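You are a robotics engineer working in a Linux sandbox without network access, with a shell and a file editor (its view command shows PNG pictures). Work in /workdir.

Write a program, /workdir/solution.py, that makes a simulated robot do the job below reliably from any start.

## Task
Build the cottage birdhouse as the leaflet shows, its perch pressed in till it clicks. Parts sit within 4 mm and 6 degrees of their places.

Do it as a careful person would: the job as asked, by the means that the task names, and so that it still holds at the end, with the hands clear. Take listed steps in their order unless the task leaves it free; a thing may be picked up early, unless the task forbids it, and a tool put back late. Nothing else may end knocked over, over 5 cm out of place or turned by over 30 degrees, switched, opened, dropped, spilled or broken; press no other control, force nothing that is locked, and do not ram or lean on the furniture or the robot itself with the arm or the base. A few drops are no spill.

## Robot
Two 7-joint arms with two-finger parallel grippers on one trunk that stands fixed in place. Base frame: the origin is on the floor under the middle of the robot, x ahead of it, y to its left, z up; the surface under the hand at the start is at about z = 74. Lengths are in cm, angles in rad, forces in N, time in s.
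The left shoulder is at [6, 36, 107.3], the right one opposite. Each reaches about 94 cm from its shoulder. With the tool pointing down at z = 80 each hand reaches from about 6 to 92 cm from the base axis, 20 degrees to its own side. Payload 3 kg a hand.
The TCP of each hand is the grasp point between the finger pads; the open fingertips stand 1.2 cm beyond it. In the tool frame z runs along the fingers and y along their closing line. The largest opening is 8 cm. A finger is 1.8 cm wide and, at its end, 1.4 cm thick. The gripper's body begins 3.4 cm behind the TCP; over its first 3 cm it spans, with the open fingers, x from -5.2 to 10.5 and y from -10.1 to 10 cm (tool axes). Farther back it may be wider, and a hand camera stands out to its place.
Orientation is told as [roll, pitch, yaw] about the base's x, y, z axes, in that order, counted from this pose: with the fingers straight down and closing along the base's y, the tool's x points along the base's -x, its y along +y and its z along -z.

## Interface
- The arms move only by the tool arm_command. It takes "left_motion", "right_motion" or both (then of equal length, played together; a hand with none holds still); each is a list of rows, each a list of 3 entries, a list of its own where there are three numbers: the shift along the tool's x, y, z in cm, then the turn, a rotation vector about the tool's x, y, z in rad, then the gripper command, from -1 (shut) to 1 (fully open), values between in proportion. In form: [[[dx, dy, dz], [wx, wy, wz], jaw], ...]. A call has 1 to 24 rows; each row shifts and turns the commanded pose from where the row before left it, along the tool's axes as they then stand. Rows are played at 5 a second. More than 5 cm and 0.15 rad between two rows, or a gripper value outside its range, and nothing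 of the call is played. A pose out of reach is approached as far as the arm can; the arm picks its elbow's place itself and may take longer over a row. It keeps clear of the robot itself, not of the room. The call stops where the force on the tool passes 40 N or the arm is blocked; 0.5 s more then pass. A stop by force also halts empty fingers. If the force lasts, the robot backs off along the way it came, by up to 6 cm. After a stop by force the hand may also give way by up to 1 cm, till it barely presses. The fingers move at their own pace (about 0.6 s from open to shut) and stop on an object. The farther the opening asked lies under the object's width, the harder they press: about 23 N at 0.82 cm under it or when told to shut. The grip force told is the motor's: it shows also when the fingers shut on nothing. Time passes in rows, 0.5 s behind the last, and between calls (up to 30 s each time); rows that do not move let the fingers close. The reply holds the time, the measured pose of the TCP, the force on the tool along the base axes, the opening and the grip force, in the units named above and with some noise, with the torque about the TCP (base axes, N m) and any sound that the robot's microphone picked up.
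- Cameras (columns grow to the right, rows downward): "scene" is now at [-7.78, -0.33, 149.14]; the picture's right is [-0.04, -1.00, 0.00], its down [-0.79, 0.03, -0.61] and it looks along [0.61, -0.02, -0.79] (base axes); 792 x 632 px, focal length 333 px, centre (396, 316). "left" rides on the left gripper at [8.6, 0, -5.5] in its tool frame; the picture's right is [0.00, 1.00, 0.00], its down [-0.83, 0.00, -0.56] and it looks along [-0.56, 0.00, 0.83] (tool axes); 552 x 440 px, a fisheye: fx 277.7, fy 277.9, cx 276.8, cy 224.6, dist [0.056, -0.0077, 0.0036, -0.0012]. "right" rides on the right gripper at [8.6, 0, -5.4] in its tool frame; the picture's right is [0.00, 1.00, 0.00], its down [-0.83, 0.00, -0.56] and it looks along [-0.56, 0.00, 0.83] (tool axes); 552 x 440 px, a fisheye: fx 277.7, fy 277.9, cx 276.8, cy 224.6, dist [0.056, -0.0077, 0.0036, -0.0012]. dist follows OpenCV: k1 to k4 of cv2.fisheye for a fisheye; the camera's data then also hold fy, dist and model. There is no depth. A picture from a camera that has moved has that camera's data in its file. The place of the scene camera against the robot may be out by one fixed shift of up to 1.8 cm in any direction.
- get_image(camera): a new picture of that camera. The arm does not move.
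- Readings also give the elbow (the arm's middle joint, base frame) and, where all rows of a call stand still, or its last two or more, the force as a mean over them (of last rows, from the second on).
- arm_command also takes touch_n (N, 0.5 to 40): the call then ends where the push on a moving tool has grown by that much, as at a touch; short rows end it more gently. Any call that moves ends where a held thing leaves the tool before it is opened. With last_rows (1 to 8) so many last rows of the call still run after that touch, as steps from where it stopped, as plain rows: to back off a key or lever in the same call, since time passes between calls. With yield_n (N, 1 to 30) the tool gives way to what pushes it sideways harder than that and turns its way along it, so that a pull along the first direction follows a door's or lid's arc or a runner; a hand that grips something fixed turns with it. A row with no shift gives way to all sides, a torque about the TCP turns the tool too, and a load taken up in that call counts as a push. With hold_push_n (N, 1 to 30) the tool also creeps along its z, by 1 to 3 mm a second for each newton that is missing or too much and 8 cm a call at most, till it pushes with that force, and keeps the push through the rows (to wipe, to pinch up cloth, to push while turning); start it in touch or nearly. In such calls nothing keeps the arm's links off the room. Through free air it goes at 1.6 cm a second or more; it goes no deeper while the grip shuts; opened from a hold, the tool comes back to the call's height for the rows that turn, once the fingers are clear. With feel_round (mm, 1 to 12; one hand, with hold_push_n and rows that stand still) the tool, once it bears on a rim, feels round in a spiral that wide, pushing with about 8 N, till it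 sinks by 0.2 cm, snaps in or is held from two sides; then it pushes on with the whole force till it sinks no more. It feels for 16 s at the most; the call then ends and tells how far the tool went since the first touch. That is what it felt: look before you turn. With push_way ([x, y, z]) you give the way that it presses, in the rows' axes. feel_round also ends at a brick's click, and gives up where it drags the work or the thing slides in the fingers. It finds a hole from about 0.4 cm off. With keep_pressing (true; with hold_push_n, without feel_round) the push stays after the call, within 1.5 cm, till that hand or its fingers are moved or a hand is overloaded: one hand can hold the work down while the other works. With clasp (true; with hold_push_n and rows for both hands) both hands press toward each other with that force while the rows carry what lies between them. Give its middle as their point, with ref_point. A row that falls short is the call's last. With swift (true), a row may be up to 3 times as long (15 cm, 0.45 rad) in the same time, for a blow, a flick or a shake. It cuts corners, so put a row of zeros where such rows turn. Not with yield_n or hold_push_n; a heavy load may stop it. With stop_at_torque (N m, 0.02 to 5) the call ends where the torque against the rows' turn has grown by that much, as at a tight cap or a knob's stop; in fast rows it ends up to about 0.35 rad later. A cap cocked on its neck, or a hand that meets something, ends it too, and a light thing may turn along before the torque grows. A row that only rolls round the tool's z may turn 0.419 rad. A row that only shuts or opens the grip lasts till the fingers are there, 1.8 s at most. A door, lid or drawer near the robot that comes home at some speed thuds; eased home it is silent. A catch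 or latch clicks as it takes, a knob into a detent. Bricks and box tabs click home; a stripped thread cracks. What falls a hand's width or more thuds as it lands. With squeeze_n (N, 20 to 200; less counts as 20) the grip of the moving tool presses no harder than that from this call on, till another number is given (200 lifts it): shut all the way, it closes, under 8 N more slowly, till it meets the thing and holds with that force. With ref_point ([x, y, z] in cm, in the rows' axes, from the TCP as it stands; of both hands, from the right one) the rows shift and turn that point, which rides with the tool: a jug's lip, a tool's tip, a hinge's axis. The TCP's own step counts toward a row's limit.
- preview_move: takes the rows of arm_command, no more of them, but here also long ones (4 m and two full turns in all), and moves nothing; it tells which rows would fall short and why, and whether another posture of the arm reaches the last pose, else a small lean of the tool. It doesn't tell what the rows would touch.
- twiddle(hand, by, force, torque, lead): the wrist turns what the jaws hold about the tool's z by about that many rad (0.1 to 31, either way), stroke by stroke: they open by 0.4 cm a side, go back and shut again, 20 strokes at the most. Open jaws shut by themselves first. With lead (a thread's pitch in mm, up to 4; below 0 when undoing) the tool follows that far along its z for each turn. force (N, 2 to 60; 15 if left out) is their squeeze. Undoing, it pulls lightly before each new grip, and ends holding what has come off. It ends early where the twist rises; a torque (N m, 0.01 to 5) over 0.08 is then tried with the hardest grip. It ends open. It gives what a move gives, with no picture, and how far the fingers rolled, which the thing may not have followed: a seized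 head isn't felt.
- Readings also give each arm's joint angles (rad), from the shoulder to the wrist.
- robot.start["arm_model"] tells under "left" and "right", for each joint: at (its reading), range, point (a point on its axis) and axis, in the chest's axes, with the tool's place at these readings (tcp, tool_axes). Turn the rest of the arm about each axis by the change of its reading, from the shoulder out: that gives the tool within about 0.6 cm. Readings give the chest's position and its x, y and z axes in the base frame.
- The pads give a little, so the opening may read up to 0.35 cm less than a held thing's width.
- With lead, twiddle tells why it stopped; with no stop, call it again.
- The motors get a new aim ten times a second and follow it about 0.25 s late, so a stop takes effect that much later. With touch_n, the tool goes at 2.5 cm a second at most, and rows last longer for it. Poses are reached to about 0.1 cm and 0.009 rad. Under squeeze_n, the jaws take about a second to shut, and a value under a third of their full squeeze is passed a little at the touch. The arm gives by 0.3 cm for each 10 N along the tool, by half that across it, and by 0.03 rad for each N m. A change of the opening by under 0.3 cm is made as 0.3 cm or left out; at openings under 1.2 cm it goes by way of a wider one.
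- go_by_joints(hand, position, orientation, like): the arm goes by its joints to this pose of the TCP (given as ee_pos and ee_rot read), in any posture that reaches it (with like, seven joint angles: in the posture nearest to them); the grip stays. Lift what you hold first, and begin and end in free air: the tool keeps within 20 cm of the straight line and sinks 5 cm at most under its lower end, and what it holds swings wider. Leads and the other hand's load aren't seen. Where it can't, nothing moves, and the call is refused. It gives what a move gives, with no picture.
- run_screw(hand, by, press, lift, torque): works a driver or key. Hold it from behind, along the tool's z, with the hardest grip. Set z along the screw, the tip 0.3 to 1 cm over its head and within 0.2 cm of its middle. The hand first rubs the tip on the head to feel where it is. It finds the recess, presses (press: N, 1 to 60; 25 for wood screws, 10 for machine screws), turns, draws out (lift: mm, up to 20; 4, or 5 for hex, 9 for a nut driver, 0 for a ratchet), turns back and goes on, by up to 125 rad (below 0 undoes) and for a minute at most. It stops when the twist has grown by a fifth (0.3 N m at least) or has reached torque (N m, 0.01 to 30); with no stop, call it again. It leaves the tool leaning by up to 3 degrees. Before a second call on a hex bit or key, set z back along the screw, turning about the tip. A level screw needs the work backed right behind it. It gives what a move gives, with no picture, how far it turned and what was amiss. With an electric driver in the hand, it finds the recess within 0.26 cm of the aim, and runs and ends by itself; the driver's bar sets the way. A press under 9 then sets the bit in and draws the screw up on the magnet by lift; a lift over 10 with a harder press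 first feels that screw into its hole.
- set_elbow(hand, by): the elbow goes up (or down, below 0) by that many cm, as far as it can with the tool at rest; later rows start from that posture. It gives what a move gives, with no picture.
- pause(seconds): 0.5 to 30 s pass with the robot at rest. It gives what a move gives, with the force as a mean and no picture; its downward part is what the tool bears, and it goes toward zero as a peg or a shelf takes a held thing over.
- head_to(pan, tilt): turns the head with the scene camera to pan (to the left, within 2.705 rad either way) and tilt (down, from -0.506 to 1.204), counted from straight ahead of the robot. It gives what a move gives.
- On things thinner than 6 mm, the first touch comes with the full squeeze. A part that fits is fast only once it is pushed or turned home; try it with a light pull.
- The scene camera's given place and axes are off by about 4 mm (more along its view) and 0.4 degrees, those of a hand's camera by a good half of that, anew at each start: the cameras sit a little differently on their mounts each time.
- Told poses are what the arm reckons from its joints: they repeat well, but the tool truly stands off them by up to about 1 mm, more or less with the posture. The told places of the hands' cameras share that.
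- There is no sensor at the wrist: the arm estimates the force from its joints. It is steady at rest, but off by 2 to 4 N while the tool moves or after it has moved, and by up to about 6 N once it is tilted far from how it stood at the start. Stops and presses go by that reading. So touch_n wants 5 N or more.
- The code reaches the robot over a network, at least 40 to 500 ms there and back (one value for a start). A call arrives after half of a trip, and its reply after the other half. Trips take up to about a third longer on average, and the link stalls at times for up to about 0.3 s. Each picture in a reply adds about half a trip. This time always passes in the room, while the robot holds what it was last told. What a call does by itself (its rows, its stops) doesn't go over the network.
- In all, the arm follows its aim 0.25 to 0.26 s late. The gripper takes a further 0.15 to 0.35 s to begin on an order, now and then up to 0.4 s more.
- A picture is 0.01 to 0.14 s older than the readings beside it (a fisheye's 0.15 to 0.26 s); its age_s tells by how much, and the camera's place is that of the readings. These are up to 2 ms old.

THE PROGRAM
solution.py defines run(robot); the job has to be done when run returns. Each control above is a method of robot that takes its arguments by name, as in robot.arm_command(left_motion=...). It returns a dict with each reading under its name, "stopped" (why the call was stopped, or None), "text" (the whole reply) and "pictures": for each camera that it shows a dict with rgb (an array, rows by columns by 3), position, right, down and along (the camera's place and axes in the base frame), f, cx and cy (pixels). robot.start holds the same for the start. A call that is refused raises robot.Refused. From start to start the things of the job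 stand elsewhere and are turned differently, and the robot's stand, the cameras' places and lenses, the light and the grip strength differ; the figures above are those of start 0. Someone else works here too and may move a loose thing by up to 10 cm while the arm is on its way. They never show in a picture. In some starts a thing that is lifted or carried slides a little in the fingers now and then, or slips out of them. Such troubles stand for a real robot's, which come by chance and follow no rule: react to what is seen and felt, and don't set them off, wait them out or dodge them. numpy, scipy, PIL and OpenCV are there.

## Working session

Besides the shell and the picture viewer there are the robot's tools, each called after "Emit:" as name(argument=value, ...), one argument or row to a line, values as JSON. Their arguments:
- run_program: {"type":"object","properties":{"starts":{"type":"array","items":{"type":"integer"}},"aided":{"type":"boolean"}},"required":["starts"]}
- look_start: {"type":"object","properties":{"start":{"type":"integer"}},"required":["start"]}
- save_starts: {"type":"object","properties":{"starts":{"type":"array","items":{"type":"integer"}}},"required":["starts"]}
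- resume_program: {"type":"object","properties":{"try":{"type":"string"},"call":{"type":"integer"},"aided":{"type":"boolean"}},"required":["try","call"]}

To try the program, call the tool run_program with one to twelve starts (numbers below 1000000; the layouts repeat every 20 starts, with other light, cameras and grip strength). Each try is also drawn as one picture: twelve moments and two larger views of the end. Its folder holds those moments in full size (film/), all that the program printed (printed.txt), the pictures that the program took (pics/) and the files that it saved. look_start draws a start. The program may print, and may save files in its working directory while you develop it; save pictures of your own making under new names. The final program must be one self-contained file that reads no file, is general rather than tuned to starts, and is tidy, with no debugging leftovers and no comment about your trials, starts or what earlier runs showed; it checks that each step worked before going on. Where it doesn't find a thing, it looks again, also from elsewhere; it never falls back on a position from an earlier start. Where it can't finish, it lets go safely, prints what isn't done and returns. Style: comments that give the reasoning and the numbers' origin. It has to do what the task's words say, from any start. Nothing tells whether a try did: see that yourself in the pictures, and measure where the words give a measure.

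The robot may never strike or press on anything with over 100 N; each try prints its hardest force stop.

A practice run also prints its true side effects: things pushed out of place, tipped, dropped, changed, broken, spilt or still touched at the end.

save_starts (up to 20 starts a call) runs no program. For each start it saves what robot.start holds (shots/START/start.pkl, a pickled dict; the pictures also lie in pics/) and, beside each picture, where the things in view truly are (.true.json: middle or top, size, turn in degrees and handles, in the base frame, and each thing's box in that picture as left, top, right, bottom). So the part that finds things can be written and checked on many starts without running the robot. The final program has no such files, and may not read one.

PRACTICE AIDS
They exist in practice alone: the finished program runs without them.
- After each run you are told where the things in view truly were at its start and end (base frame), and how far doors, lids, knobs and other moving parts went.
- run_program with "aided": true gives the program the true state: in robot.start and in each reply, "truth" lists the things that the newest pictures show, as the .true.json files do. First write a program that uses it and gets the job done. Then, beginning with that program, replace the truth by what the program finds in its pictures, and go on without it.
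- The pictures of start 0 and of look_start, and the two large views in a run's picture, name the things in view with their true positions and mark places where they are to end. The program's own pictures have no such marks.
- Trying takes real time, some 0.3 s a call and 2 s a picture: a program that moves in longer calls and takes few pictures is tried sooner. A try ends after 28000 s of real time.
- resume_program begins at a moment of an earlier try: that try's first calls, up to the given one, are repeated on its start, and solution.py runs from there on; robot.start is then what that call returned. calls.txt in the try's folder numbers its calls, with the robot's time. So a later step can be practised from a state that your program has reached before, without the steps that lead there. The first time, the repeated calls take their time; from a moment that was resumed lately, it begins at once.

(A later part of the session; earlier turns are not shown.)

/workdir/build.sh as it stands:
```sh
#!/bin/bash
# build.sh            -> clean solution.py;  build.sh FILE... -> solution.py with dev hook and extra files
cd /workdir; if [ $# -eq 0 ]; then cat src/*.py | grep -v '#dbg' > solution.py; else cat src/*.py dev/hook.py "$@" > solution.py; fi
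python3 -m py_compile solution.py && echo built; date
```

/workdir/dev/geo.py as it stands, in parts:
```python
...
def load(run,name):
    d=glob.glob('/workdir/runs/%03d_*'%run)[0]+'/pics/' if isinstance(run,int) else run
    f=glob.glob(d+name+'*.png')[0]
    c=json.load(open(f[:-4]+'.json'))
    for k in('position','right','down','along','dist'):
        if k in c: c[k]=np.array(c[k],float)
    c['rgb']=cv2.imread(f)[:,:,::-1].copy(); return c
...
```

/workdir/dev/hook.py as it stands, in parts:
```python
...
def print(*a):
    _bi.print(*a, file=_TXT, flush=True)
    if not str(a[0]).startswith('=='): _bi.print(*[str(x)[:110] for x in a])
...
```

```bash
cd /workdir && cat src/80_job.py; cat dev/tools.py dev/hook.py dev/log.sh dev/sum.sh
```

```text
# --------------------------------------------------------------------------------------------------------- the job

# A step of the leaflet: the hand that does it, the part, its seat on the base, and how far it goes down into that.
Step = collections.namedtuple('Step', 'side shape seat depth')
ENTRANCE_SEAT, ROOF_SEAT = flat(0, -2.5, 0), HOUSE @ shift(z=PEAK + ROOF_THICK)
STEPS = [Step('right', CAKE, raised(CAKE_HOLE, -WELL), WELL), Step('right', PLUG, raised(HOUSE, -WELL), WELL),
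         *[Step('left', POST, socket, TENON) for socket in SOCKETS], Step('left', GABLE, flat(0, 7.5, 0), POST_TOP),
         *[Step('left', WINDOW, flat(x, 2.5, 0, 90 * DEG), POST_TOP) for x in (5.5, -5.5)],
         Step('left', ENTRANCE, ENTRANCE_SEAT, POST_TOP), Step('right', PERCH, ENTRANCE_SEAT @ BOSS, PERCH_TENON),
         *[Step('right', FENCE, raised(slot, -SLOT_DEPTH), SLOT_DEPTH) for slot in SLOTS],
         Step('right', ROOF, ROOF_SEAT, 1.6), Step('right', FINCH, ROOF_SEAT, PEG)]
SMALL = (CAKE, PLUG, PERCH, FINCH)           # the parts that lie about loose and are easily moved out of the way
# While the perch is pressed in, the open fingers of the other hand stand behind the rear posts, at about its height. That
# hand leans away from the gable, and less so where the arm would not reach. It comes down from HOVER.
BACKINGS = [tool_at((0, 10.0, 8.5), 90 * DEG, lean * DEG) for lean in (20, 12)]
HOVER = shift(0, 1.0, 7)


class Job(Hands):
    """The steps of the leaflet."""

    clicked = False                          # whether the perch was heard to click

    def loose(self, shape):
        return [thing for thing in self.every(shape) if thing.holder is not self.base]

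    def targets(self, task):
        """Where a step's part may go, and from which side. The finch goes in whichever way round suits the arm."""
        turns = ANY_TURN if task.shape is FINCH else [np.eye(4)]
        return [self.base.pose @ task.seat @ T for T in turns], -self.base.pose[:3, 1] if task.shape is PERCH else Z

    def fits(self, thing, pose, room, spared=()):
        """Would the thing lie on the table at this pose, with that much room round it?"""
        return within(carry(pose, thing.shape.corners)[:, :2], self.table, 2.5) and all(
            gap(thing.shape, pose, other.shape, other.pose, room) >= room
            for other in self.things if other is not thing and other not in spared and other.holder not in spared)

    def backing(self, arm):
        """The pose, in the base's frame, in which that arm can back the house; None if there is none."""
        for T, limit in zip(BACKINGS, (1.2, 2.4)):
            tool, way = self.base.pose @ T, self.way(arm, arm.homes[0], arm.lookout, self.base.pose @ HOVER @ T, 8)
            if way and way.strain < limit and arm.posture(tool) is not None and min(
                    self.room(arm, tool, 8, self.riders(self.base)), self.arm_room(arm, arm.posture(tool))) > 1.5:
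                return T
        return None

    def able(self, task, thing):
        """Yields each arm that can get a step's part to its seat, the handier first, with the grasps that allow it."""
        targets, way = self.targets(task)
        for arm in sorted(self.arms, key=lambda arm: arm.side != task.side):
            if task.shape is not PERCH or self.backing(self.partner(arm)) is not None:
                grasps = [grasp for grasp in task.shape.grasps
                          if any(any(self.options(arm, thing, target, grasp, way)) for target in targets)]
                if grasps:
                    yield arm, grasps

    def can_take(self, arm, thing, grasps):
        return any(any(self.options(arm, thing, thing.pose, grasp)) for grasp in grasps)

    def can_move(self, thing):
        return any(self.can_take(arm, thing, thing.shape.handles or thing.shape.grasps) for arm in self.arms)

    def rehearse(self, site, under):
        """Goes through the job in thought, with the base at `site` and the parts that lie `under` it gone. Returns the
        small parts to be moved first and those to be moved at their turn, or None if the hands would lack room."""
        before, everything = [(thing, thing.local, thing.holder) for thing in self.things], self.things
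        first, later = list(under), []
        self.base.local, self.things = site, [thing for thing in everything if thing not in under]
        try:
            for task in STEPS:
                things = [t for t in everything if t.shape is task.shape and t.holder is not self.base]
                thing = next((t for arm, grasps in self.able(task, things[0]) for t in things
                              if t in under or self.can_take(arm, t, grasps)), None)
                if thing is None:
                    thing = things[0]
                    if task.shape not in SMALL or not any(self.able(task, thing)):
                        _DBG['why'] = task.shape.name, any(self.able(task, things[0]))  #dbg
                        return None
                    (later if self.can_move(thing) else first).append(thing)
                thing.local, thing.holder = task.seat, self.base
                self.things += [thing] * (thing not in self.things)
            return first, later
        finally:
            self.things = everything
            for thing, local, holder in before:
                thing.local, thing.holder = local, holder

    def choose_site(self):
        """The perch goes in from the front, so the base has to face the robot, where both arms reach well: that is
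        round x = 53, y = -1. Returns the site and the parts that have to be moved first."""
        here = levelled(BASE, self.base.pose)
        sites = [here] + [flat(x, y, here[2, 3], yaw * DEG) for x in range(45, 68, 2) for y in range(-25, 14, 2)
                          for yaw in range(-180, 1, 15)]
        small = [thing for thing in self.things if thing.shape in SMALL]
        movable = [thing for thing in small if self.can_move(thing)]
        ranked = []
        for site in sites:
            x, y, askew = *site[:2, 3], abs(wrap(yaw_of(site) + 90 * DEG))
            if askew < 91 * DEG and self.fits(self.base, site, 1.5, small):
                ranked.append((((x - 53) / 5) ** 2 + abs(y + 1) / 5 + askew / (15 * DEG) + (site is not here), site))
        best, cost = None, np.inf
        for price, site in sorted(ranked, key=lambda r: r[0]):
            # Moving a part aside counts as much as 10 cm off the best place. A near thing is not worth more thought.
            under = [t for t in small if gap(BASE, site, t.shape, t.pose, 1.5) < 1.5]
            if price + 2 * len(under) < cost - 1 and set(under) <= set(movable):
                moves = self.rehearse(site, under)
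                if moves and price + 2 * sum(map(len, moves)) < cost:
                    best, cost = (site, [t for t in moves[0] if t in movable]), price + 2 * sum(map(len, moves))
        if best is None:
            raise Trouble('there is no room for the house')
        return best

    def spots(self, thing, rest, site):
        """Yields poses in which a part would rest in nobody's way, and be easy to take with the house at `site`."""
        shape, house = thing.shape, Thing(HOUSE_SPACE, site)
        grasps = [g for g in shape.grasps if from_above(shape, rest, g)] or shape.handles
        headings = np.array([heading(tool) for grasp in grasps for tool in from_above(shape, rest, grasp)])
        centred, now = shift(*-carry(rest, shape.middle)[:2]) @ rest, yaw_of(thing.pose @ inv(rest))
        # It is best not carried far, and turned so that the hand can come with little turn of its wrist.
        places = sorted(itertools.product(range(36, 76, 3), range(-75, 76, 3), np.arange(8) * 45 * DEG),
                        key=lambda p: np.hypot(*(p[:2] - thing.middle[:2])) / 10 + abs(wrap(p[2] - now)) / 2 +
                        min(wrap(headings + p[2]) ** 2))
        large = [other for other in self.things if other.shape not in SMALL] + [house]
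        # If it can be helped, it leaves room for the hand round the other small parts, too.
        for (room, elbow_room, limit), (x, y, yaw) in itertools.product(((3.0, 8.0, 3), (2.0, 4.0, 9)), places[:2500]):
            pose, arm = flat(x, y, 0, yaw) @ centred, self.left if y > 10 else self.right
            self.things.append(house)
            good = self.fits(thing, pose, room) and self.fits(thing, pose, elbow_room, large) and any(
                cost < limit for grasp in grasps for cost, _ in self.options(arm, thing, pose, grasp))
            self.things.remove(house)
            if good:
                yield pose

    def set_aside(self, thing, site):
        """Lays a part down elsewhere, on the best of its sides that it can be tipped onto."""
        shape = thing.shape
        for rest in shape.rests:
            if any(from_above(shape, rest, g) for g in shape.handles or shape.grasps if from_above(shape, thing.pose, g)):
                try:
                    return self.move(thing, list(itertools.islice(self.spots(thing, rest, site), 8)))
                except OutOfReach:
                    continue
        raise OutOfReach(f'there is no way to move the {thing.name}')

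    def place_base(self):
        for arm in self.arms:
            self.retire(arm)
        site, blocking = self.choose_site()
        dbg('site', site[:2, 3], round(yaw_of(site) / DEG), [t.name for t in blocking])  #dbg
        for thing in blocking:
            self.set_aside(thing, site)
        for _ in range(4):
            distance, angle = apart(self.base.pose, site)
            if distance < 0.8 and angle < 4 * DEG:
                return
            try:
                self.move(self.base, [site])
            except OutOfReach:               # the wrist can't do a half turn in one go; the base is square enough for two
                self.move(self.base, [site @ T for T in QUARTER_TURNS[1::2]])
        raise Trouble('the base does not get to its place')

    def take(self, task):
        """Picks up a part for a step, and returns the arm that holds it."""
        targets, way = self.targets(task)
        for attempt in range(3):
            for arm in self.arms:
                self.park(arm)
            things = self.loose(task.shape)
            choices = []
            for arm, grasps in self.able(task, things[0]):
                for thing in things:
                    plan = self.plan(arm, thing, targets, grasps, way)
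                    if plan:
                        choices.append((plan.cost + 4 * (arm.side != task.side), arm, thing, grasps))
                        break
            if choices:
                _, arm, thing, grasps = min(choices, key=lambda choice: choice[0])
                self.fetch(arm, thing, targets, grasps, way)
                return arm
            if attempt == 2 or things[0].holder:
                raise OutOfReach(f'there is no way to take the {task.shape.name}')
            self.set_aside(things[0], self.base.pose)

    def fit(self, task):
        """Does one step of the leaflet."""
        arm = next((arm for arm in self.arms if arm.load), None) or self.take(task)
        way = self.targets(task)[1]
        thing = arm.load
        seat = min((task.seat @ T for T in ANY_TURN), key=lambda T: apart(self.base.pose @ T, thing.goal)[1])
        hosts = self.every(ROOF) if task.shape is FINCH else [
            post for post in self.every(POST) if task.depth == POST_TOP and apart(post.seat, seat)[0] < 6]
        try:
            if task.shape is PERCH:
                self.press_perch(arm)
            else:
                self.insert(arm, seat, task.depth, hosts)
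        except Dropped as trouble:           # it may have dropped right into its seat
            print(trouble)
            self.release(arm, None, way, 3)
        if not self.in_seat(arm, thing, seat):
            self.search_for(arm, thing)
            raise Trouble(f'the {thing.name} was not in its place')

    def press_perch(self, arm):
        """The house slides at 8 N and the perch takes up to 25 N, so the other hand stands behind the house."""
        helper, wall = self.partner(arm), self.every(ENTRANCE)[0]
        out = -self.base.pose[:3, 1]
        self.travel(arm, shift(*(4 * out)) @ wall.pose @ BOSS @ inv(arm.load.local))
        self.sight(arm, [wall])
        backing, out = self.backing(helper), -self.base.pose[:3, 1]
        if backing is None:
            raise Trouble('the house can not be backed where it stands')
        self.travel(helper, self.base.pose @ HOVER @ backing, 8)
        try:
            helper.go(self.base.pose @ shift(0, 1.0, 0) @ backing, 0.6, touch_n=7)
            helper.go(self.base.pose @ backing, 0.3)
            self.enter_boss(arm, wall, out)
            # Steps of 2 mm add about 5 N each. The robot would stop by itself at 40 N.
            rest = arm.reading('force') @ out - 7
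            for _ in range(14):
                if arm.heard('snap', 'click') or arm.reading('force') @ out - rest > 32:
                    break
                arm.glide(shift(*(-0.2 * out)) @ arm.aim, 0.2)
                dbg('press', arm.pose[:3, 3], arm.reading('force'), arm.reply[helper.side + '_force'], arm.opening)  #dbg
            if not arm.heard('snap', 'click'):
                arm.feel_round(-out, 30)
            self.clicked = arm.heard('snap', 'click')
            # It is let go where it is: any pull on a perch that is fast would take the wall along.
            arm.glide(shift(*(0.3 * out)) @ arm.pose, 0.2)
            self.release(arm, self.base, out, 3)
        finally:
            helper.glide(shift(*(-1.0 * out)) @ helper.aim, 0.5)
            helper.glide(helper.lifted(helper.aim, helper.aim[2, 3] + 9), 2.0)
            self.park(helper)

    def enter_boss(self, arm, wall, out):
        """Brings the perch's tenon into its hole, as far as it goes with a light push."""
        perch, start = arm.load, PERCH_TENON + 0.3
        arm.settle(shift(*(start * out)) @ wall.pose @ BOSS @ inv(perch.local))
        for attempt, (x, z) in enumerate(NUDGES[1:]):
            self.line_up(arm, lambda: wall.pose @ BOSS @ shift(x, 0, z), (0, PERCH_TENON, 0), start, out, [wall])
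            before = arm.aim
            if arm.feel(-out, start + 0.3, 0.1, 7) > 0.6 and attempt % 3 == 2:
                arm.feel_round(-out, 9)
            if arm.heard('snap', 'click'):
                return
            # The house may have slid, so the picture has to tell how far the tenon is in.
            self.base.local = self.measure(arm.look(), {self.base: LYING}, (12, 8, 5, 3, 2))[self.base][1]
            dbg('perch', (inv(wall.pose @ BOSS) @ perch.pose)[:3, 3], arm.reading('force'))  #dbg
            if (inv(wall.pose @ BOSS) @ perch.pose)[1, 3] > -0.4:
                return
            arm.glide(before, 0.4)
        arm.go(shift(*(2 * out)) @ arm.aim, 1.0)
        raise Trouble('the perch does not find its hole')

    def turn_finch(self):
        """Turns the finch on its peg till it sits across the ridge as in the leaflet."""
< truncated lines 260-314 >
...rouble, self.robot.Refused) as error:
                print(f'{name}: {error}')
                trouble = error
        return False

    def retire(self, arm):
        """Takes a hand out of the way; what it still holds goes back to where it came from."""
        if arm.load:
            self.put_back(arm)
        self.park(arm)

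    def work(self, steps):
        """Each step builds on those before it, so the work ends at the first that can't be done."""
        undone = [name for name, _ in itertools.dropwhile(lambda step: self.attempt(*step), steps)]
        for arm in self.arms:
            self.attempt(f'{arm.side} hand', functools.partial(self.retire, arm), 3)
        if not self.clicked and 'perch' not in undone:
            undone.append('the click of the perch')
        print('Not done: ' + ', '.join(undone) if undone else 'The birdhouse is built.')


def run(robot):
    job = Job(robot)
    job.work(job.steps())
import sys,glob,pickle,json,os,time
sys.path.insert(0,'/workdir/dev')
from geo import load,rect
from sheet import sheet
for _f in sorted(glob.glob('/workdir/src/*.py')): exec(compile(open(_f).read(),_f,'exec'))
np.set_printoptions(precision=3,suppress=True,linewidth=160)
def draw(sightings,poses=None,k=3,pad=25,gain=1.2,rot=True):
    s0=sightings[0]; uv=np.vstack([s.uv for s in sightings])
    h,w=s0.view.rgb.shape[:2]
    if len(uv)==0: uv=np.array([[0,0],[w,h]])
    x0,y0=np.maximum(uv.min(0)-pad,0).astype(int); x1,y1=np.minimum(uv.max(0)+pad,[w,h]).astype(int)
    if k>20: k=k/max(x1-x0,y1-y0)
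    im=np.clip(s0.view.rgb[y0:y1,x0:x1,::-1]*gain,0,255).astype('uint8'); im=cv2.resize(im,None,fx=k,fy=k,interpolation=cv2.INTER_CUBIC)
    for i,s in enumerate(sightings):
        p=s.uv if poses is None else s.view.pixels(carry(poses[i],s.points))
        if not hasattr(s,'seen'): continue
        m=((p-s.seen)*s.normal).sum(1)
        for q,f,e in zip(p,s.found,m):
            c=(0,255,0) if f and abs(e)<.5 else (0,200,255) if f and abs(e)<1 else (0,0,255)
            cv2.circle(im,tuple(np.round(((q-[x0,y0]+.5)*k-.5)*16).astype(int)),16,c,-1,cv2.LINE_AA,4)
    return cv2.rotate(im,cv2.ROTATE_180) if rot and s0.view.dist is not None else im
def rundir(run,start=None): return glob.glob('/workdir/runs/%03d_start%s'%(run,'*' if start is None else start))[0]
def views(run,start=None,mounts=None):
    d=rundir(run,start); L=pickle.load(open(d+'/views.pkl','rb'))
    fs=[f for f in glob.glob(d+'/pics/*.png') if 'scene' not in f and not os.path.basename(f).startswith('000')]
    fs.sort(key=lambda f:int(os.path.basename(f).split('_')[0])); fs=fs[len(fs)-len(L):] if len(fs)>len(L) else fs
    out=[]
    for l,f in zip(L,fs):
        v=View(dict(l['pic'],rgb=cv2.imread(f)[:,:,::-1])); m=l['mount'] if mounts is None else mounts[l['side']]
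        v.tool=v.pose@inv(CAMERA); v.tool[:3,3]=l['pose'][:3,3]; v.pose=v.tool@CAMERA@(np.eye(4) if m is None else m); v.screens=[(fingers(round(l['opening'],1)),v.tool),(PALM,v.tool)]
        v.log=l; v.file=f; v.side=l['side']; v.n=len(out); out.append(v)
    return out
def truth(start):
    t=json.load(open(f'/workdir/shots/{start%20}/pics/000_scene.true.json'))['things']; o={}
    for x in t:
        n=x['name'].split()[-1] if 'wall' not in x['name'] else x['name'].split()[0]; c=x['centre']; F=lambda z:flat(c[0],c[1],z,x['yaw']*DEG)
        T={'base':F(76.2),'plug':F(74),'cake':F(74),'post':F(76.1),'window':F(74.8),'gable':F(74.8),'entrance':F(74.8)@shift(0,.45,0),'fence':F(74.6),'roof':F(84),
           'finch':F(74.9)@turn(X,90*DEG)@shift(.1,0,-1.4),'perch':F(74.6)@shift(0,1.5,0)}[n]
        if n=='finch' and x['tilt']<80: T=F(c[2])@turn(Y,x['tilt']*DEG)@shift(.1,0,-1.4)
        o.setdefault(n,[]).append(T)
    return o
def ortho(v,T,xr,yr,ppc=20,gain=1.3,tick=1):
    xs=np.arange(xr[0],xr[1],1/ppc); ys=np.arange(yr[1],yr[0],-1/ppc); XX,YY=np.meshgrid(xs,ys)
    uv=v.project(carry(T,np.stack([XX,YY,0*XX],-1))).astype('float32')
    im=np.clip(cv2.remap(v.rgb[:,:,::-1].copy(),uv[...,0],uv[...,1],cv2.INTER_CUBIC)*gain,0,255).astype('uint8')
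    if tick:
        for x in np.arange(np.ceil(xr[0]/tick)*tick,xr[1],tick):
            u=int(round((x-xr[0])*ppc)); cv2.putText(im,'%g'%x,(u+1,10),0,.35,(0,255,255),1)
            for y in np.arange(np.ceil(yr[0]/tick)*tick,yr[1],tick): cv2.drawMarker(im,(u,int(round((yr[1]-y)*ppc))),(255,255,0),cv2.MARKER_CROSS,3)
        for y in np.arange(np.ceil(yr[0]/tick)*tick,yr[1],tick): cv2.putText(im,'%g'%y,(0,int(round((yr[1]-y)*ppc))-1),0,.35,(0,255,255),1)
    return im

_SHAPES={s.name:s for s in list(globals().values()) if isinstance(s,Shape)}
class FakeArm:
    def __init__(s,side,pose): s.side,s.pose,s.aim=side,pose,pose
def bench_at(v,cls=None):
    """the job's state when view v was taken"""
    st=v.log['state']; b=(cls or Job).__new__(cls or Job)
    b.arms=b.left,b.right=[FakeArm(sd,v.tool if sd==v.side else d['aim']) for sd,d in zip(('left','right'),st['arms'])]
    b.things=[Thing(_SHAPES[n],T) for n,T,_ in st['things']]
    ob=lambda h: None if h is None else getattr(b,h) if isinstance(h,str) else b.things[h]
    for t,(_,_,h) in zip(b.things,st['things']): t.holder=ob(h)
    for t,T in zip(b.things,st.get('seats',())): t.seat=T
    for a,d in zip(b.arms,st['arms']): a.load=ob(d['load']); a.look=lambda:v
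    b.__dict__.update(st['extra']); b.base=(b.every(BASE) or [None])[0]; v.arm=getattr(b,v.side)
    return b
def last(only=None,**k):
    S,P,_,_=_DBG['align']; i=[j for j in range(len(S)) if only is None or j in only]
    return draw([S[j] for j in i],[P[j] for j in i],**k)
def oldviews(run,mounts,w={'left':(0.006,-.005,-.036),'right':(-.189,-.135,.043)},opening=8.0):
    out=[]
    for f in sorted(glob.glob(rundir(run)+'/pics/*.png')):
        n=os.path.basename(f)[:-4]; side=n.split('_')[1]
        if side=='scene' or n.startswith('000'): continue
        v=View(load(run,n)); v.tool=shift(*-np.array(w[side]))@v.pose@inv(CAMERA); v.pose=v.tool@CAMERA@mounts[side]
        v.screens=[(fingers(opening),v.tool),(PALM,v.tool)]; v.side=side; v.n=n; out.append(v)
    return out
def faces(shape,pose,vs,screens=(),spread=(.2,.2,.02,.002,.002,.03),reaches=(8,5,3,3),dist=32,show=True,sig=.15):
    """multi-view pose fit, then an offset for each face; returns pose, views used"""
    vs=[v for v in vs if np.linalg.norm(v.pose[:3,3]-carry(pose,shape.middle))<dist and v.shows(v.project(carry(pose,shape.middle)),40)]
    F=shift(*carry(pose,shape.middle)); mv=lambda x:F@step(x)@inv(F)@pose
    x,su=align([(v,shape,v.screens+list(screens)) for v in vs],lambda x:[inv(v.pose)@mv(x) for v in vs],spread,reaches)
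    S,P,_,_=_DBG['align']; print(shape.name,[v.n for v in vs],x,su.round(2))
    keys={}; rows=[]
    for i,(s,T) in enumerate(zip(S,P)):
        if not len(s.points): continue
        m=s.misses(T); base=s.view.pixels(carry(T,s.points))
        for j,k in enumerate(s.k):
            if not s.found[j]: continue
            n1,n2,p=shape.face1[k],shape.face2[k],shape.points[k]; D=np.linalg.pinv(np.array([n1,n2])); r={}
            for n,d,second in ((n1,D[:,0],0),(n2,D[:,1],1)):
                key=(*(n.round(2)+0.),round(n@p,2))
                if shape.mark[k] and second and np.abs(n).max()<.999: key=('ring',round(shape.mark[k]))
                elif 1e-3<abs(n[np.abs(n).argsort()[1]]) and len(shape.solids[0].normals)>12: key=('round',round(n@p,2))
                r[keys.setdefault(key,len(keys))]=(s.view.pixels(carry(T,p+.01*d))-base[j])@s.normal[j]/.01
            rows.append((r,m[j],s.weight[j],s.sign[j]))
    A=np.zeros((len(rows),len(keys)+1)); b=np.array([r[1] for r in rows]); w0=np.array([r[2] for r in rows])
    for i,r in enumerate(rows):
        for k,v in r[0].items(): A[i,k]=v
        A[i,-1]=r[3]
    d=np.zeros(A.shape[1]); pri=np.diag(np.r_[np.full(len(keys),sig**-2.),.1**-2])
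    for sc in (3,2,1,.7,.7):
        w=w0/(1+((b+A@d)/sc)**2)**2; H=A.T@(w[:,None]*A)+pri; d=np.linalg.solve(H,-A.T@(w*b))
    sd=np.sqrt(np.diag(np.linalg.inv(H)))
    if show: print('  ',*[f'{tuple(float(q) if not isinstance(q,str) else q for q in k)}:{d[i]:+.2f}' for k,i in sorted(keys.items(),key=lambda t:str(t[0])) if sd[i]<.03],'bias %.2f'%d[-1])
    return mv(x),S,P
DBG=_DBG
if os.path.exists('/workdir/view/a.png'): os.remove('/workdir/view/a.png')
class OffRobot:
    def __init__(s,k): s.start=pickle.load(open(f'/workdir/shots/{k%20}/start.pkl','rb'))
def offline(k):
    """a Job that knows the truth of a layout; leaflet and table from the start's scene picture"""
    r=OffRobot(k); j=Job(r); t=truth(k)
    for a in j.arms: a.aim=a.lookout; a.reaches=lambda *p:True; a.reply=dict(a.reply); a.reply[a.side+'_joint angles']=a.homes[0]
    ref={BASE:t['base'][0],ROOF:t['roof'][0],WALL_RACK:t['window'][1]@shift(0,3,-.8),POST_RACK:t['post'][1]@shift(0,2.9,-2.1),FENCE_RACK:t['fence'][0]@shift(0,2.6,-.6),CAKE:t['cake'][0],FINCH:t['finch'][0],PLUG:t['plug'][0],PERCH:t['perch'][0]}
    for sh,T in ref.items():
        th=Thing(sh,T); j.things+=[th]+[Thing(p,U,th) for p,U in sh.stock]
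    j.base=j.things[0]; f=f'/workdir/dev/cache_leaf{k%20}.pkl'
    if not os.path.exists(f):
        sc=View(r.start['pictures']['scene']); j.set_head_right.__func__
        x,su=align([(sc,BASE,[])],lambda x:[inv(shift(*x)@sc.pose)@j.base.pose],[1,1,1],(10,8,5,3,2)); sc.pose=shift(*x)@sc.pose
        j.table=Search(sc).table(); pickle.dump((j.table,j.seek(LEAFLET,[sc],j.things)),open(f,'wb'))
    j.table,L=pickle.load(open(f,'rb'))
    if L is not None: j.things.append(Thing(LEAFLET,L))
    return j
def plan_view(j,extra=(),k=3):
    im=np.full((100*k,160*k,3),255,'uint8'); px=lambda P:np.int32(np.c_[80-P[:,1],115-P[:,0]]*k)
    cv2.rectangle(im,*map(tuple,px(j.table).tolist()),(180,200,220),-1)
    for sh,T,c in [(t.shape,t.pose,(0,0,0)) for t in j.things]+list(extra):
        for s in sh.solids: cv2.polylines(im,[cv2.convexHull(px(carry(T,s.corners)))],True,c,1)
    return im


# ---- development hook: records every view, saves the state after each step, resumes
import pickle as _pk, base64 as _b64, traceback as _tb, time as _time
_LOG = []; _CALLS = []
import builtins as _bi
_TXT = open('log.txt', 'w')
def dbg(*a): _bi.print('   .', *a, file=_TXT, flush=True)
def print(*a):
    _bi.print(*a, file=_TXT, flush=True)
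    if not str(a[0]).startswith('=='): _bi.print(*[str(x)[:110] for x in a])
_SHAPES = {s.name: s for s in globals().values() if isinstance(s, Shape)}
_JOB = []
def _state(job):
    ix = lambda h: None if h is None else h.side if isinstance(h, Arm) else job.things.index(h)
    extra = {k: v for k, v in job.__dict__.items() if k not in ('robot', 'things', 'left', 'right', 'arms', 'base') and not callable(v)}
    return dict(things=[(t.name, t.local.copy(), ix(t.holder)) for t in job.things], extra=extra, seats=[t.seat for t in job.things],
                arms=[dict(aim=a.aim.copy(), jaw=a.jaw, calibrated=a.calibrated, width=a.width, mount=a.mount, load=ix(a.load)) for a in job.arms])
def _restore(job, st):
    job.things = [Thing(_SHAPES[n], T) for n, T, _ in st['things']]
    ob = lambda h: None if h is None else getattr(job, h) if isinstance(h, str) else job.things[h]
    for t, (_, _, h) in zip(job.things, st['things']): t.holder = ob(h)
    for t, T in zip(job.things, st.get('seats', ())): t.seat = T
    for a, d in zip(job.arms, st['arms']): a.__dict__.update(d, load=ob(d['load']))
    job.__dict__.update(st['extra']); job.base = (job.every(BASE) or [None])[0]
class _Robot:
    def __init__(s, r): s.r, s.n, s.start, s.last = r, 0, r.start, r.start
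    def __getattr__(s, k):
        if k == 'Refused': return s.r.Refused
        def f(**a):
            s.n += 1; s.last = getattr(s.r, k)(**a)
            if k == 'get_image': s.image = s.last
            else: _CALLS.append((s.n, k, a, {q: x for q, x in s.last.items() if q not in ('pictures', 'truth') and (q != 'text' or k != 'arm_command' or len(x) < 3000)}))
            t = s.last.get('text', '')
            if s.last.get('stopped') or 'sound' in t.lower() or 'heard' in t.lower():
                dbg('call', s.n, k, 'stopped:', s.last.get('stopped'), '|', [l[:150] for l in t.split('\n') if ('sound' in l.lower() or 'heard' in l.lower()) and 'truth' not in l])
            return s.last
        return f
_look0 = Arm.look
def _look(self):
    v = _look0(self); r = self.robot.image
    v.n = len(_LOG); v.truth = r.get('truth')
    _LOG.append(dict(side=self.side, pic={k: x for k, x in r['pictures'][self.side].items() if k != 'rgb'}, opening=self.opening, mount=self.mount,
                     aim=self.aim, pose=self.pose, call=self.robot.n, state=_state(_JOB[0]) if _JOB else None))
    return v
Arm.look = _look
def _save(): _pk.dump(_LOG, open('views.pkl', 'wb')); _pk.dump(_CALLS, open('calls.pkl', 'wb'))
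np.set_printoptions(precision=3, suppress=True, linewidth=160)
_FROM, _TO, _STATE, _CALL0 = None, None, None, 0
def _dev_run(robot):
    robot = _Robot(robot)
    robot.n = _CALL0
    job = Job(robot); _JOB.append(job); states = {}
    if _STATE: _restore(job, _pk.loads(_b64.b64decode(_STATE)))
    steps = job.steps(); names = [n for n, _ in steps]
    ix = lambda k: [i for i, n in enumerate(names) if k in n][0]; lo = ix(_FROM) if _FROM else 0; hi = ix(_TO) + 1 if _TO else len(names)
    def wrap_step(name, action):
        def f():
            print('==', name, 'call', robot.n, 'clock', job.left.reply['clock'], job.right.reply['clock'], 'cpu', round(_time.process_time()))
            if name not in states and robot.n:
                job.left.reply = job.right.reply = robot.pause(seconds=0.5)
                states[name] = dict(call=robot.n, state=_state(job)); _pk.dump(states, open('states.pkl', 'wb'))
            action()
        return name, f
    try:
        steps = [wrap_step(*s) for s in steps[lo:hi]]
        if hi < len(names): steps.append(wrap_step(names[hi], lambda: None))
        if hasattr(job, 'work'): job.work(steps)
        else:
            for _, f in steps: f()
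    except Exception:
        _bi.print(_tb.format_exc()[-900:])
    finally: _save()
def run(robot): _dev_run(robot)
#!/bin/bash
# log.sh RUNPREFIX FROMSTEP [N]: compact log
d=$(ls -d /workdir/runs/$1*|head -1); f=$(ls $d/log.txt $d/printed.txt 2>/dev/null|head -1)
awk "/^== $2/{p=1} p" $f | grep -v "changed by as much" | sed 's/corner post/post/g; s/ wall//g; s/rack of the //; s/^   \. //; s/0\.\([0-9]\)/.\1/g; s/  */ /g' | cut -c1-${4:-170} | head -${3:-60}
#!/bin/bash
# sum.sh RUNPREFIX: one line a step
for d in /workdir/runs/$1*; do echo "# $(basename $d)"; grep -v " fit \|line_up\|changed by as much\| rel \| calib\| width \| press " $(ls $d/log.txt $d/printed.txt 2>/dev/null|head -1) | sed 's/^   \. //; s/ call \([0-9]*\) clock.*/ @\1/; s/\(left [-0-9.]*\) \[.*/\1/; s/corner post/post/g; s/ wall//g; s/  */ /g; s/arm_command stopped: //; s/; the commanded pose is now the measured one//' | cut -c1-${2:-130} | tr '\n' ';' | sed 's/==/|/g'; echo; done
```

```bash
cd /workdir && sed -n 255,320p src/80_job.py; cat dev/mk.py; ls runs | tail -30 | tr '\n' ' '; ls runs/025_start117 | tr '\n' ' '
```

```text
        arm.go(shift(*(2 * out)) @ arm.aim, 1.0)
        raise Trouble('the perch does not find its hole')

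    def turn_finch(self):
        """Turns the finch on its peg till it sits across the ridge as in the leaflet."""
        finch = self.every(FINCH)[0]
        for _ in range(3):
            if finch.holder is not self.base:
                self.fit(STEPS[-1])
            if abs(yaw_of(finch.local)) < 3 * DEG:
                return
            target = upright(self.base.pose @ shift(*finch.local[:3, 3]), finch.pose)
            arm = next((arm for arm in (self.right, self.left) if self.plan(arm, finch, [target], FINCH_TWIST)), None)
            if arm is None:
                raise OutOfReach('there is no way to turn the finch')
            self.park(self.partner(arm))
            self.seize(arm, finch, [target], FINCH_TWIST)
            goal = about(arm.aim[:3, 3], turn(Z, yaw_of(self.base.pose) - yaw_of(finch.pose))) @ arm.aim
            arch = arm.arch(arm.joints, arm.aim, goal, 0)
            try:
                for T in arch.path[1:] if arch else ():
                    arm.go(T, 2.0)
            finally:
                self.release(arm, self.base)
            if not self.in_seat(arm, finch, ROOF_SEAT @ turn(Z, yaw_of(finch.local))):
                self.search_for(arm, finch)
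        raise Trouble('the finch does not turn')

    def steps(self):
        counts = collections.Counter()
        steps = [('survey', self.survey), ('base', self.place_base)]
        for task in STEPS:
            counts[task.shape] += 1
            number = str(counts[task.shape]) if sum(s.shape is task.shape for s in STEPS) > 1 else ''
            steps.append((f'{task.shape.name} {number}'.strip(), functools.partial(self.fit, task)))
        return steps + [('turn of the finch', self.turn_finch)]

    def recover(self, trouble, afresh):
        """Gets the hands off whatever they may touch, and finds what has slipped out of them. To begin `afresh`, a
        part is put back, and will be taken in another way."""
        for arm in self.arms:
            if arm.pose[2, 3] < TABLE + 25:
                arm.glide(arm.lifted(arm.aim, arm.aim[2, 3] + 6), 1.0, touch_n=10)
            if arm.load and afresh:
                self.failures.append(arm.load.goal @ inv(arm.load.local))
                self.put_back(arm)
        if isinstance(trouble, Dropped):
            trouble.arm.grip(8)
            self.search_for(trouble.arm, trouble.thing)

    def attempt(self, name, action, tries=7):
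        """Tries a step till it has worked. Tells whether it has."""
        trouble = None
        for k in range(tries):
            try:
                if trouble:
                    self.recover(trouble, k % 3 == 0)
                action()
                return True
            except (Trouble, self.robot.Refused) as error:
                print(f'{name}: {error}')
                trouble = error
        return False

    def retire(self, arm):
        """Takes a hand out of the way; what it still holds goes back to where it came from."""
# mk.py [-f STEP RUNDIR] [-t STEP] [extra files]: dev build; with -f prints the call to resume from
import sys,pickle,base64,subprocess,glob
a=sys.argv[1:]; out=''
if '-f' in a:
    k=a.index('-f'); step,run=a[k+1:k+3]; del a[k:k+3]
    d=glob.glob('/workdir/runs/%s*'%run)[0]; s=[v for k,v in pickle.load(open(d+'/states.pkl','rb')).items() if step in k][0]
    out+=f'_FROM={step!r}; _CALL0={s["call"]}; _STATE={base64.b64encode(pickle.dumps(s["state"]))!r}\n'
    print('resume',d.split('/')[-1],'call',s['call'],[l for l in open(d+'/calls.txt') if l.startswith('%d '%s['call'])])
if '-t' in a:
    k=a.index('-t'); out+=f'_TO={a[k+1]!r}\n'; del a[k:k+2]
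open('/workdir/dev/_cfg.py','w').write(out)
subprocess.run(['/workdir/build.sh','dev/_cfg.py',*a])
011_start34 011_start37 011_start38 012_start6 013_start6 014_start6 015_start6 016_start40 016_start43 017_start40 017_start43 018_start43 019_start43 020_start40 020_start43 021_start43 022_start43 023_start101 023_start102 023_start104 023_start105 023_start107 023_start108 024_start101 025_start109 025_start110 025_start112 025_start117 025_start122 025_start123 calls.pkl calls.txt film film.png log.txt pics printed.txt solution.py states.pkl views.pkl 
```

```bash
cd /workdir && bash dev/log.sh 025_start117 "picket" 70 150
```

```text
== picket fence 1 call 491 clock 886.4 887.5 cpu 44
plan picket fence right 9.0 2 [ 41.521 -38.882 79.6 ] -179 0
fit 72 | fences .49 -.19 .28 -.06 r 2 0 5
fit 72 | fences .22 -.21 .27 -.03 r 1 0 2
fit 72 | fences .98 .07 .00 -.04 r 0 0 -1 | picket fence .85 -.00 -.02 .00 r 20 0 0 | picket fence .88 -.00 -.05 -.00 r 9 1 0
width picket fence 5.95 [-1.2 .9 .7] 31.1
call 508 arm_command stopped: stopped in row 16 (right hand): the held thing left the tool; the commanded pose is now the measured one | []
the picket fence has slipped out of the fingers
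fit 73 | base 1.00 -.05 .04 .01 r 0 -3 -2
fit 73 | base 1.00 .01 .01 -.00 r 0 0 1 | window 1.00 .00 .01 .00 r 0 0 -8 | window .00 .00 .00 .00 r 0 0 0 | post .00 .00 .00 .00 r 0 0 0 | picket fe
fit 74 | base 1.00 .02 .04 -.00 r 0 -2 0
fit 74 | base 1.00 .01 .03 -.00 r 1 0 0 | window .95 .00 .01 .00 r 0 0 -7 | window .30 .00 .01 .00 r 0 0 -1 | picket fence .25 -.00 -.01 -.00 r 0 0 -2
fit 75 | picket fence .95 .33 -.15 -.01 r 0 0 24
picket fence 1: the picket fence was not in its place
== picket fence 1 call 517 clock 889.8 944.2 cpu 47
plan picket fence right 9.3 3 [ 43.586 -28.913 78.992] -88 0
fit 76 | picket fence .94 -.07 -.03 -.01 r 0 0 3
width picket fence 5.95 [-.8 .6 -.2] 31.1
fit 77 | base .99 -.04 -.10 -.01 r 0 0 0
fit 77 | picket fence .72 -.01 .02 .02 r 5 -1 -3 | base .99 .00 -.00 -.01 r 0 0 0
fit 78 | base .89 .01 .03 -.01 r 0 0 0
fit 78 | picket fence .76 -.01 .02 .02 r 4 -2 -2 | base .89 .00 -.00 -.01 r 0 0 0
line_up [-.012 .032 -.005] [-.004 -.001 .005]
left .06 [ .3 -.3 1.2]
rel [.044 .048 .065]
fit 79 | base .96 -.03 -.03 -.02 r 0 0 0
fit 79 | base .96 .01 .00 -.01 r 0 0 0 | window .35 .00 .00 .00 r 0 0 -3 | window .00 .00 .00 .00 r 0 0 0 | entrance .55 .01 -.00 -.00 r 0 0 2 | gable
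== picket fence 2 call 546 clock 889.8 999.9 cpu 50
plan picket fence right 9.5 2 [ 46.493 -38.487 79.506] -178 0
fit 80 | fences .96 .15 -.01 -.04 r 2 0 0
fit 80 | fences .52 .15 .04 -.01 r 0 0 6
fit 80 | fences .96 -.04 .00 -.04 r 0 0 0 | picket fence .86 .01 -.02 -.00 r 30 0 0
width picket fence 5.95 [.8 .2 1. ] 31.1
call 565 arm_command stopped: stopped in row 10 (right hand): the held thing left the tool; the commanded pose is now the measured one | ['heard: thud
the picket fence has slipped out of the fingers
call 566 arm_command stopped: None | ['heard: thud, thud, thud']
fit 81 | base 1.00 .12 -.06 -.01 r -1 -1 -1
fit 81 | base 1.00 .01 -.00 -.01 r 0 0 0 | window 1.00 -.00 .00 .00 r 0 0 -8 | picket fence .41 .01 -.01 -.00 r 0 0 -30 | nest plug .00 .00 .00 .00 r 
== roof call 569 clock 1002.4 105.9 cpu 52
plan roof right .9 0 [ 68.594 -49.658 83.4 ] -33 0
fit 82 | roof .83 -.48 .26 -.00 r 1 -1 7
width roof 1.79 [1. 1.3 .9] 31.2
fit 83 | base 1.00 -.08 .03 -.00 r 0 0 1
fit 83 | roof .91 .01 .02 .00 r -5 -2 -5 | base 1.00 -.00 .00 -.00 r 0 0 0
fit 84 | base 1.00 -.01 -.01 -.00 r 0 0 0
fit 84 | roof .90 .01 .02 -.00 r -6 -3 -5 | base 1.00 -.00 -.00 -.00 r 0 0 0
line_up [-.023 .031 .026] [.001 .003 .002]
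left -.03 [.7 1.4 5.5]
rel [ .054 -.098 -.026]
fit 85 | base 1.00 .02 .00 .02 r -2 1 -1
fit 85 | base 1.00 -.01 .02 -.01 r 1 0 2 | roof .82 -.01 .02 -.01 r 1 4 -2 | window .00 .00 .00 .00 r 0 0 0 | window .00 .00 .00 .00 r 0 0 0 | entranc
== finch call 598 clock 1053.7 1103.3 cpu 55
plan finch right 5.7 3 [ 35.439 -33.602 75.35 ] -16 0
fit 86 | finch .78 -.19 .20 -.00 r 0 0 7
fit 86 | finch .51 -.25 .23 -.00 r 0 0 0
fit 86 | finch .52 -.26 .24 -.00 r 0 0 14
fit 86 | finch .61 -.18 .21 .00 r 0 0 14
width finch 4.68 [ 0. -.8 .2] 31.0
fit 87 | finch .75 .01 .06 -.00 r 0 0 6
fit 87 | finch .50 -.01 .07 -.00 r 0 0 16
fit 87 | finch .50 -.04 .06 -.00 r 0 0 -23
fit 87 | finch .62 .01 .08 .00 r 0 0 13
plan finch right 2.6 0 [ 61.255 -38.822 75.597] 1 150
fit 88 | finch .84 -.01 .01 -.00 r 0 0 -5
fit 88 | finch .46 -.03 -.01 -.00 r 0 0 -10
fit 88 | finch .49 -.02 .01 -.00 r 0 0 2
fit 88 | finch .63 -.02 .03 -.00 r 0 0 1
width finch 4.73 [.6 .8 0. ] 31.2
fit 89 | base .00 .07 .05 -.04 r 0 -1 -7
fit 89 | finch .72 -.02 -.01 .01 r -2 0 2 | base .00 -.02 .00 -.03 r 0 0 0 | roof .89 -.00 -.00 -.03 r 2 0 0
```

```bash
cd /workdir && cat > /tmp/c.py <<'E'
import pickle,sys,numpy as np
np.set_printoptions(precision=2,suppress=True,linewidth=170)
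d,a,b=sys.argv[1],int(sys.argv[2]),int(sys.argv[3])
import glob; d=glob.glob('/workdir/runs/'+d+'*')[0]
for n,k,arg,r in pickle.load(open(d+'/calls.pkl','rb')):
    if a<=n<=b:
        s='left' if 'left_motion' in arg or arg.get('hand')=='left' else 'right'
        rows=arg.get(s+'_motion',[])
        print(n,k[:5],s[0],len(rows),'t',r['clock'],np.array(r[s+'_ee_pos']),np.array(r[s+'_ee_rot']),'F',np.array(r[s+'_force']),'w',r[s+'_grip_width'],r[s+'_grip_force'],{q:v for q,v in arg.items() if 'motion' not in q and k=='arm_command'},(r['stopped'] or '')[:50])
E
python3 /tmp/c.py 025_start117 502 510; python3 /tmp/c.py 025_start117 559 567; python3 /tmp/c.py 025_start123 523 531; grep -h "left the tool" runs/0[12]*/log.txt runs/0[12]*/printed.txt | sort -u | cut -c1-100; for f in runs/02[0-5]*/log.txt; do echo $f $(grep -c width $f) $(grep "slipped" $f | sed 's/has slipped.*//' | tr '\n' ' '); done
```

```text
502 arm_c r 6 t 916.1 [ 41.42 -38.61  84.54] [ 0.01 -0.35  3.13] F [1.5 0.1 1.9] w 7.22 0.1 {} 
503 arm_c r 2 t 917.1 [ 41.37 -38.59  84.54] [-0.   -0.35 -3.12] F [1.  0.4 0.8] w 7.22 0.1 {} 
504 arm_c r 12 t 920.3 [ 41.38 -38.6   79.53] [-0.   -0.35 -3.12] F [-1.3  0.8  0.6] w 7.22 0.2 {'touch_n': 8} 
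505 arm_c r 4 t 922.1 [ 41.37 -38.6   79.54] [-0.   -0.35 -3.12] F [-1.2  0.9  0.7] w 5.95 31.1 {} 
506 arm_c r 8 t 924.4 [ 41.38 -38.58  82.  ] [-0.   -0.35 -3.12] F [1.  0.6 0.2] w 5.95 31.6 {} 
507 arm_c r 5 t 926.1 [ 41.39 -38.64  87.68] [-0.   -0.35 -3.12] F [ 1.3  1.4 -1.2] w 5.95 30.9 {} 
508 arm_c r 16 t 930.0 [ 43.26 -28.76  87.67] [ 0.   -0.35  1.58] F [0.3 0.  0.9] w 1.35 0.0 {} stopped in row 16 (right hand): the held thing lef
509 arm_c r 4 t 932.0 [ 43.25 -28.72  87.69] [-0.   -0.35  1.58] F [0.3 0.6 0.3] w 6.97 0.0 {} 
510 arm_c r 5 t 933.6 [ 43.21 -28.76  90.67] [-0.   -0.35  1.58] F [1.1 0.3 1.1] w 6.97 0.0 {} 
559 arm_c r 2 t 1028.9 [ 46.71 -38.46  84.52] [-0.01 -0.35 -3.11] F [-0.3  0.2  0.4] w 7.25 0.0 {} 
560 arm_c r 12 t 1032.0 [ 46.71 -38.54  79.57] [-0.01 -0.35 -3.11] F [0.7 0.1 1. ] w 7.25 0.0 {'touch_n': 8} 
561 arm_c r 4 t 1034.1 [ 46.71 -38.54  79.57] [-0.01 -0.35 -3.11] F [0.8 0.2 1. ] w 5.95 31.1 {} 
562 arm_c r 8 t 1036.3 [ 46.68 -38.47  82.02] [-0.01 -0.35 -3.11] F [0.7 0.  0.4] w 5.95 30.6 {} 
563 arm_c r 12 t 1039.6 [ 46.67 -38.49 115.66] [-0.01 -0.35 -3.11] F [ 0.6  0.8 -0.2] w 5.89 29.0 {} 
564 arm_c r 16 t 1043.4 [ 45.84 -22.7  115.68] [ 0.   -0.35  1.59] F [ 1.4 -0.2  0.5] w 5.89 29.4 {} 
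565 arm_c r 16 t 1046.1 [ 45.27 -12.09 115.61] [-0.   -0.35  0.52] F [ 0.1 -0.5 -0.6] w 0.0 24.0 {} stopped in row 10 (right hand): the held thing lef
566 arm_c r 4 t 1048.1 [ 45.27 -12.12 115.63] [-0.   -0.35  0.52] F [ 0.4 -0.4 -0.5] w 7.03 0.1 {} 
567 arm_c r 5 t 1049.8 [ 45.25 -12.1  118.65] [-0.   -0.35  0.52] F [-0.3 -0.3 -1.3] w 7.03 0.1 {} 
523 pause r 0 t 972.0 [ 38.17 -33.78  86.63] [ 0.   -0.35 -3.14] F [-1.   2.   3.2] w 7.2 0.1 {} 
525 arm_c r 6 t 974.1 [ 38.1  -33.67  84.46] [ 0.01 -0.35  3.12] F [-2.7  0.6  2.8] w 7.2 0.1 {} 
526 arm_c r 2 t 975.1 [ 38.1  -33.68  84.46] [-0.01 -0.35 -3.13] F [-1.2 -1.7  2.9] w 7.2 0.0 {} 
527 arm_c r 12 t 978.2 [ 38.07 -33.66  79.48] [-0.01 -0.35 -3.13] F [-0.3  0.9  2.2] w 7.2 0.1 {'touch_n': 8} 
528 arm_c r 4 t 980.0 [ 38.06 -33.67  79.48] [-0.01 -0.35 -3.13] F [-0.3  0.9  2.4] w 5.96 32.2 {} 
529 arm_c r 8 t 981.9 [ 38.13 -33.66  81.99] [-0.01 -0.35 -3.13] F [-1.1  1.1  4.3] w 3.28 0.0 {} stopped in row 8 (right hand): the held thing left
530 arm_c r 9 t 985.2 [ 38.11 -33.65  88.  ] [-0.01 -0.35 -3.13] F [-2.2 -0.2  1.9] w 0.0 17.6 {'touch_n': 10} 
531 arm_c r 4 t 987.2 [ 38.1  -33.65  87.99] [-0.01 -0.35 -3.13] F [-2.2 -0.2  1.9] w 7.96 0.0 {} 
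   . call 167 arm_command stopped: stopped in row 8 (left hand): the held thing left the tool; the c
   . call 214 arm_command stopped: stopped in row 6 (left hand): the held thing left the tool; the c
   . call 321 arm_command stopped: stopped in row 5 (left hand): the held thing left the tool; the c
   . call 508 arm_command stopped: stopped in row 16 (right hand): the held thing left the tool; the
   . call 529 arm_command stopped: stopped in row 8 (right hand): the held thing left the tool; the 
   . call 565 arm_command stopped: stopped in row 10 (right hand): the held thing left the tool; the
   . call 59 arm_command stopped: stopped in row 5 (right hand): the held thing left the tool; the c
   . call 619 arm_command stopped: stopped in row 4 (right hand): the held thing left the tool; the 
<run_path>.Trouble: the left hand fell 1.7 cm and 0.00 rad short: stopped in row 5 (left hand): the 
runs/024_start101/log.txt 6
runs/025_start109/log.txt 13
runs/025_start110/log.txt 29
runs/025_start112/log.txt 10
runs/025_start117/log.txt 20 the picket fence the picket fence
runs/025_start122/log.txt 4 the corner post
runs/025_start123/log.txt 20 picket fence 1: the picket fence
```

```bash
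cd /workdir && for f in runs/025*/log.txt runs/024*/log.txt runs/023*/printed.txt; do echo "# $f"; grep "^==\|slid\|slipped" $f | grep -B1 "slid\|slipped" | grep -v "^--" | sed 's/ call.*//; s/\[0\.[0-9 .]*\]$//' | tr '\n' ' ' | sed 's/  */ /g' | cut -c1-900; echo; done; grep -n "slid\|slip" runs/025_start117/calls.txt | head
```

```text
# runs/025_start109/log.txt
== corner post 1 . slid [-0.14 -0.01 0.12] -0.0 == corner post 2 . slid [-0.34 0. 0.24] -0.0 == corner post 3 . slid [-0.25 -0. 0.19] -0.0 == corner post 4 . slid [-0.32 -0. 0.24] 0.0 == gable wall . slid [0.01 0.01 0.05] 0.04 . slid [-0.05 0. 0.03] 0.02 . slid [-0.11 -0. -0.18] 0.03 . slid [-0.33 0.01 0.16] -0.05 . slid [ 0.22 -0. 0.1 ] -0.01 == window wall 2 . slid [-0.13 -0.01 0.03] -0.01 [1. 0.76 0.86 0.87 0.87 0.74 0.76 0.62] == entrance wall . slid [-0.1 0. 0.1] 0.02 == perch . slid [ 0.38 -0. -0.2 ] 0.0 

# runs/025_start110/log.txt
== corner post 1 . slid [-0.04 0.01 0.27] -0.03 . slid [-0.12 0.01 -0.29] 0.03 == corner post 2 . slid [-0.41 0.02 -0.03] 0.0 == corner post 4 . slid [-0.16 0.03 0.11] 0.01 == gable wall . slid [-0.02 0.02 -0.03] 0.02 == roof . slid [0.04 0.03 0.16] -0.01 

# runs/025_start112/log.txt
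== corner post 1 . slid [-0.21 0.04 -0.09] 0.0 == corner post 2 . slid [-0.17 0.04 -0.09] -0.0 == corner post 3 . slid [-0.2 0.03 0.11] -0.0 == corner post 4 . slid [-0.2 0.05 0.13] -0.0 == gable wall . slid [ 0.11 -0.01 0.46] -0.05 

# runs/025_start117/log.txt
== corner post 2 . slid [-0.17 0.01 -0.01] -0.0 == corner post 3 . slid [-0.21 0.01 0.09] -0.0 == corner post 4 . slid [-0.29 0.02 -0.19] 0.01 == entrance wall . slid [-0.1 -0. -0.2] 0.01 . slid [-0. -0. -0.2] 0.01 == picket fence 1 the picket fence has slipped out of the fingers == picket fence 2 the picket fence has slipped out of the fingers 

# runs/025_start122/log.txt
== corner post 1 the corner post has slipped out of the fingers 

# runs/025_start123/log.txt
== seed cake . slid [0.04 0.01 0.89] 0.02 == corner post 1 . slid [-0.12 0.04 -0.15] -0.0 == corner post 2 . slid [-0.22 0.05 -0.03] 0.0 == window wall 1 . slid [-0.4 0.03 -0.03] -0.0 == picket fence 1 picket fence 1: the picket fence has slipped out of the fingers == picket fence 1 . slid [0.03 0.01 0.28] -0.01 == picket fence 2 . slid [-0.26 0.02 0.12] -0.01 == roof . slid [ 0.06 0.03 -0.02] -0.01 == finch . slid [ 0.02 0.06 -0.13] 0.03 

# runs/024_start101/log.txt

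# runs/023_start101/printed.txt

# runs/023_start102/printed.txt
== base base: the base has slipped out of the fingers 

# runs/023_start104/printed.txt

# runs/023_start105/printed.txt

# runs/023_start107/printed.txt
== corner post 1 the corner post has slipped out of the fingers 

# runs/023_start108/printed.txt
```

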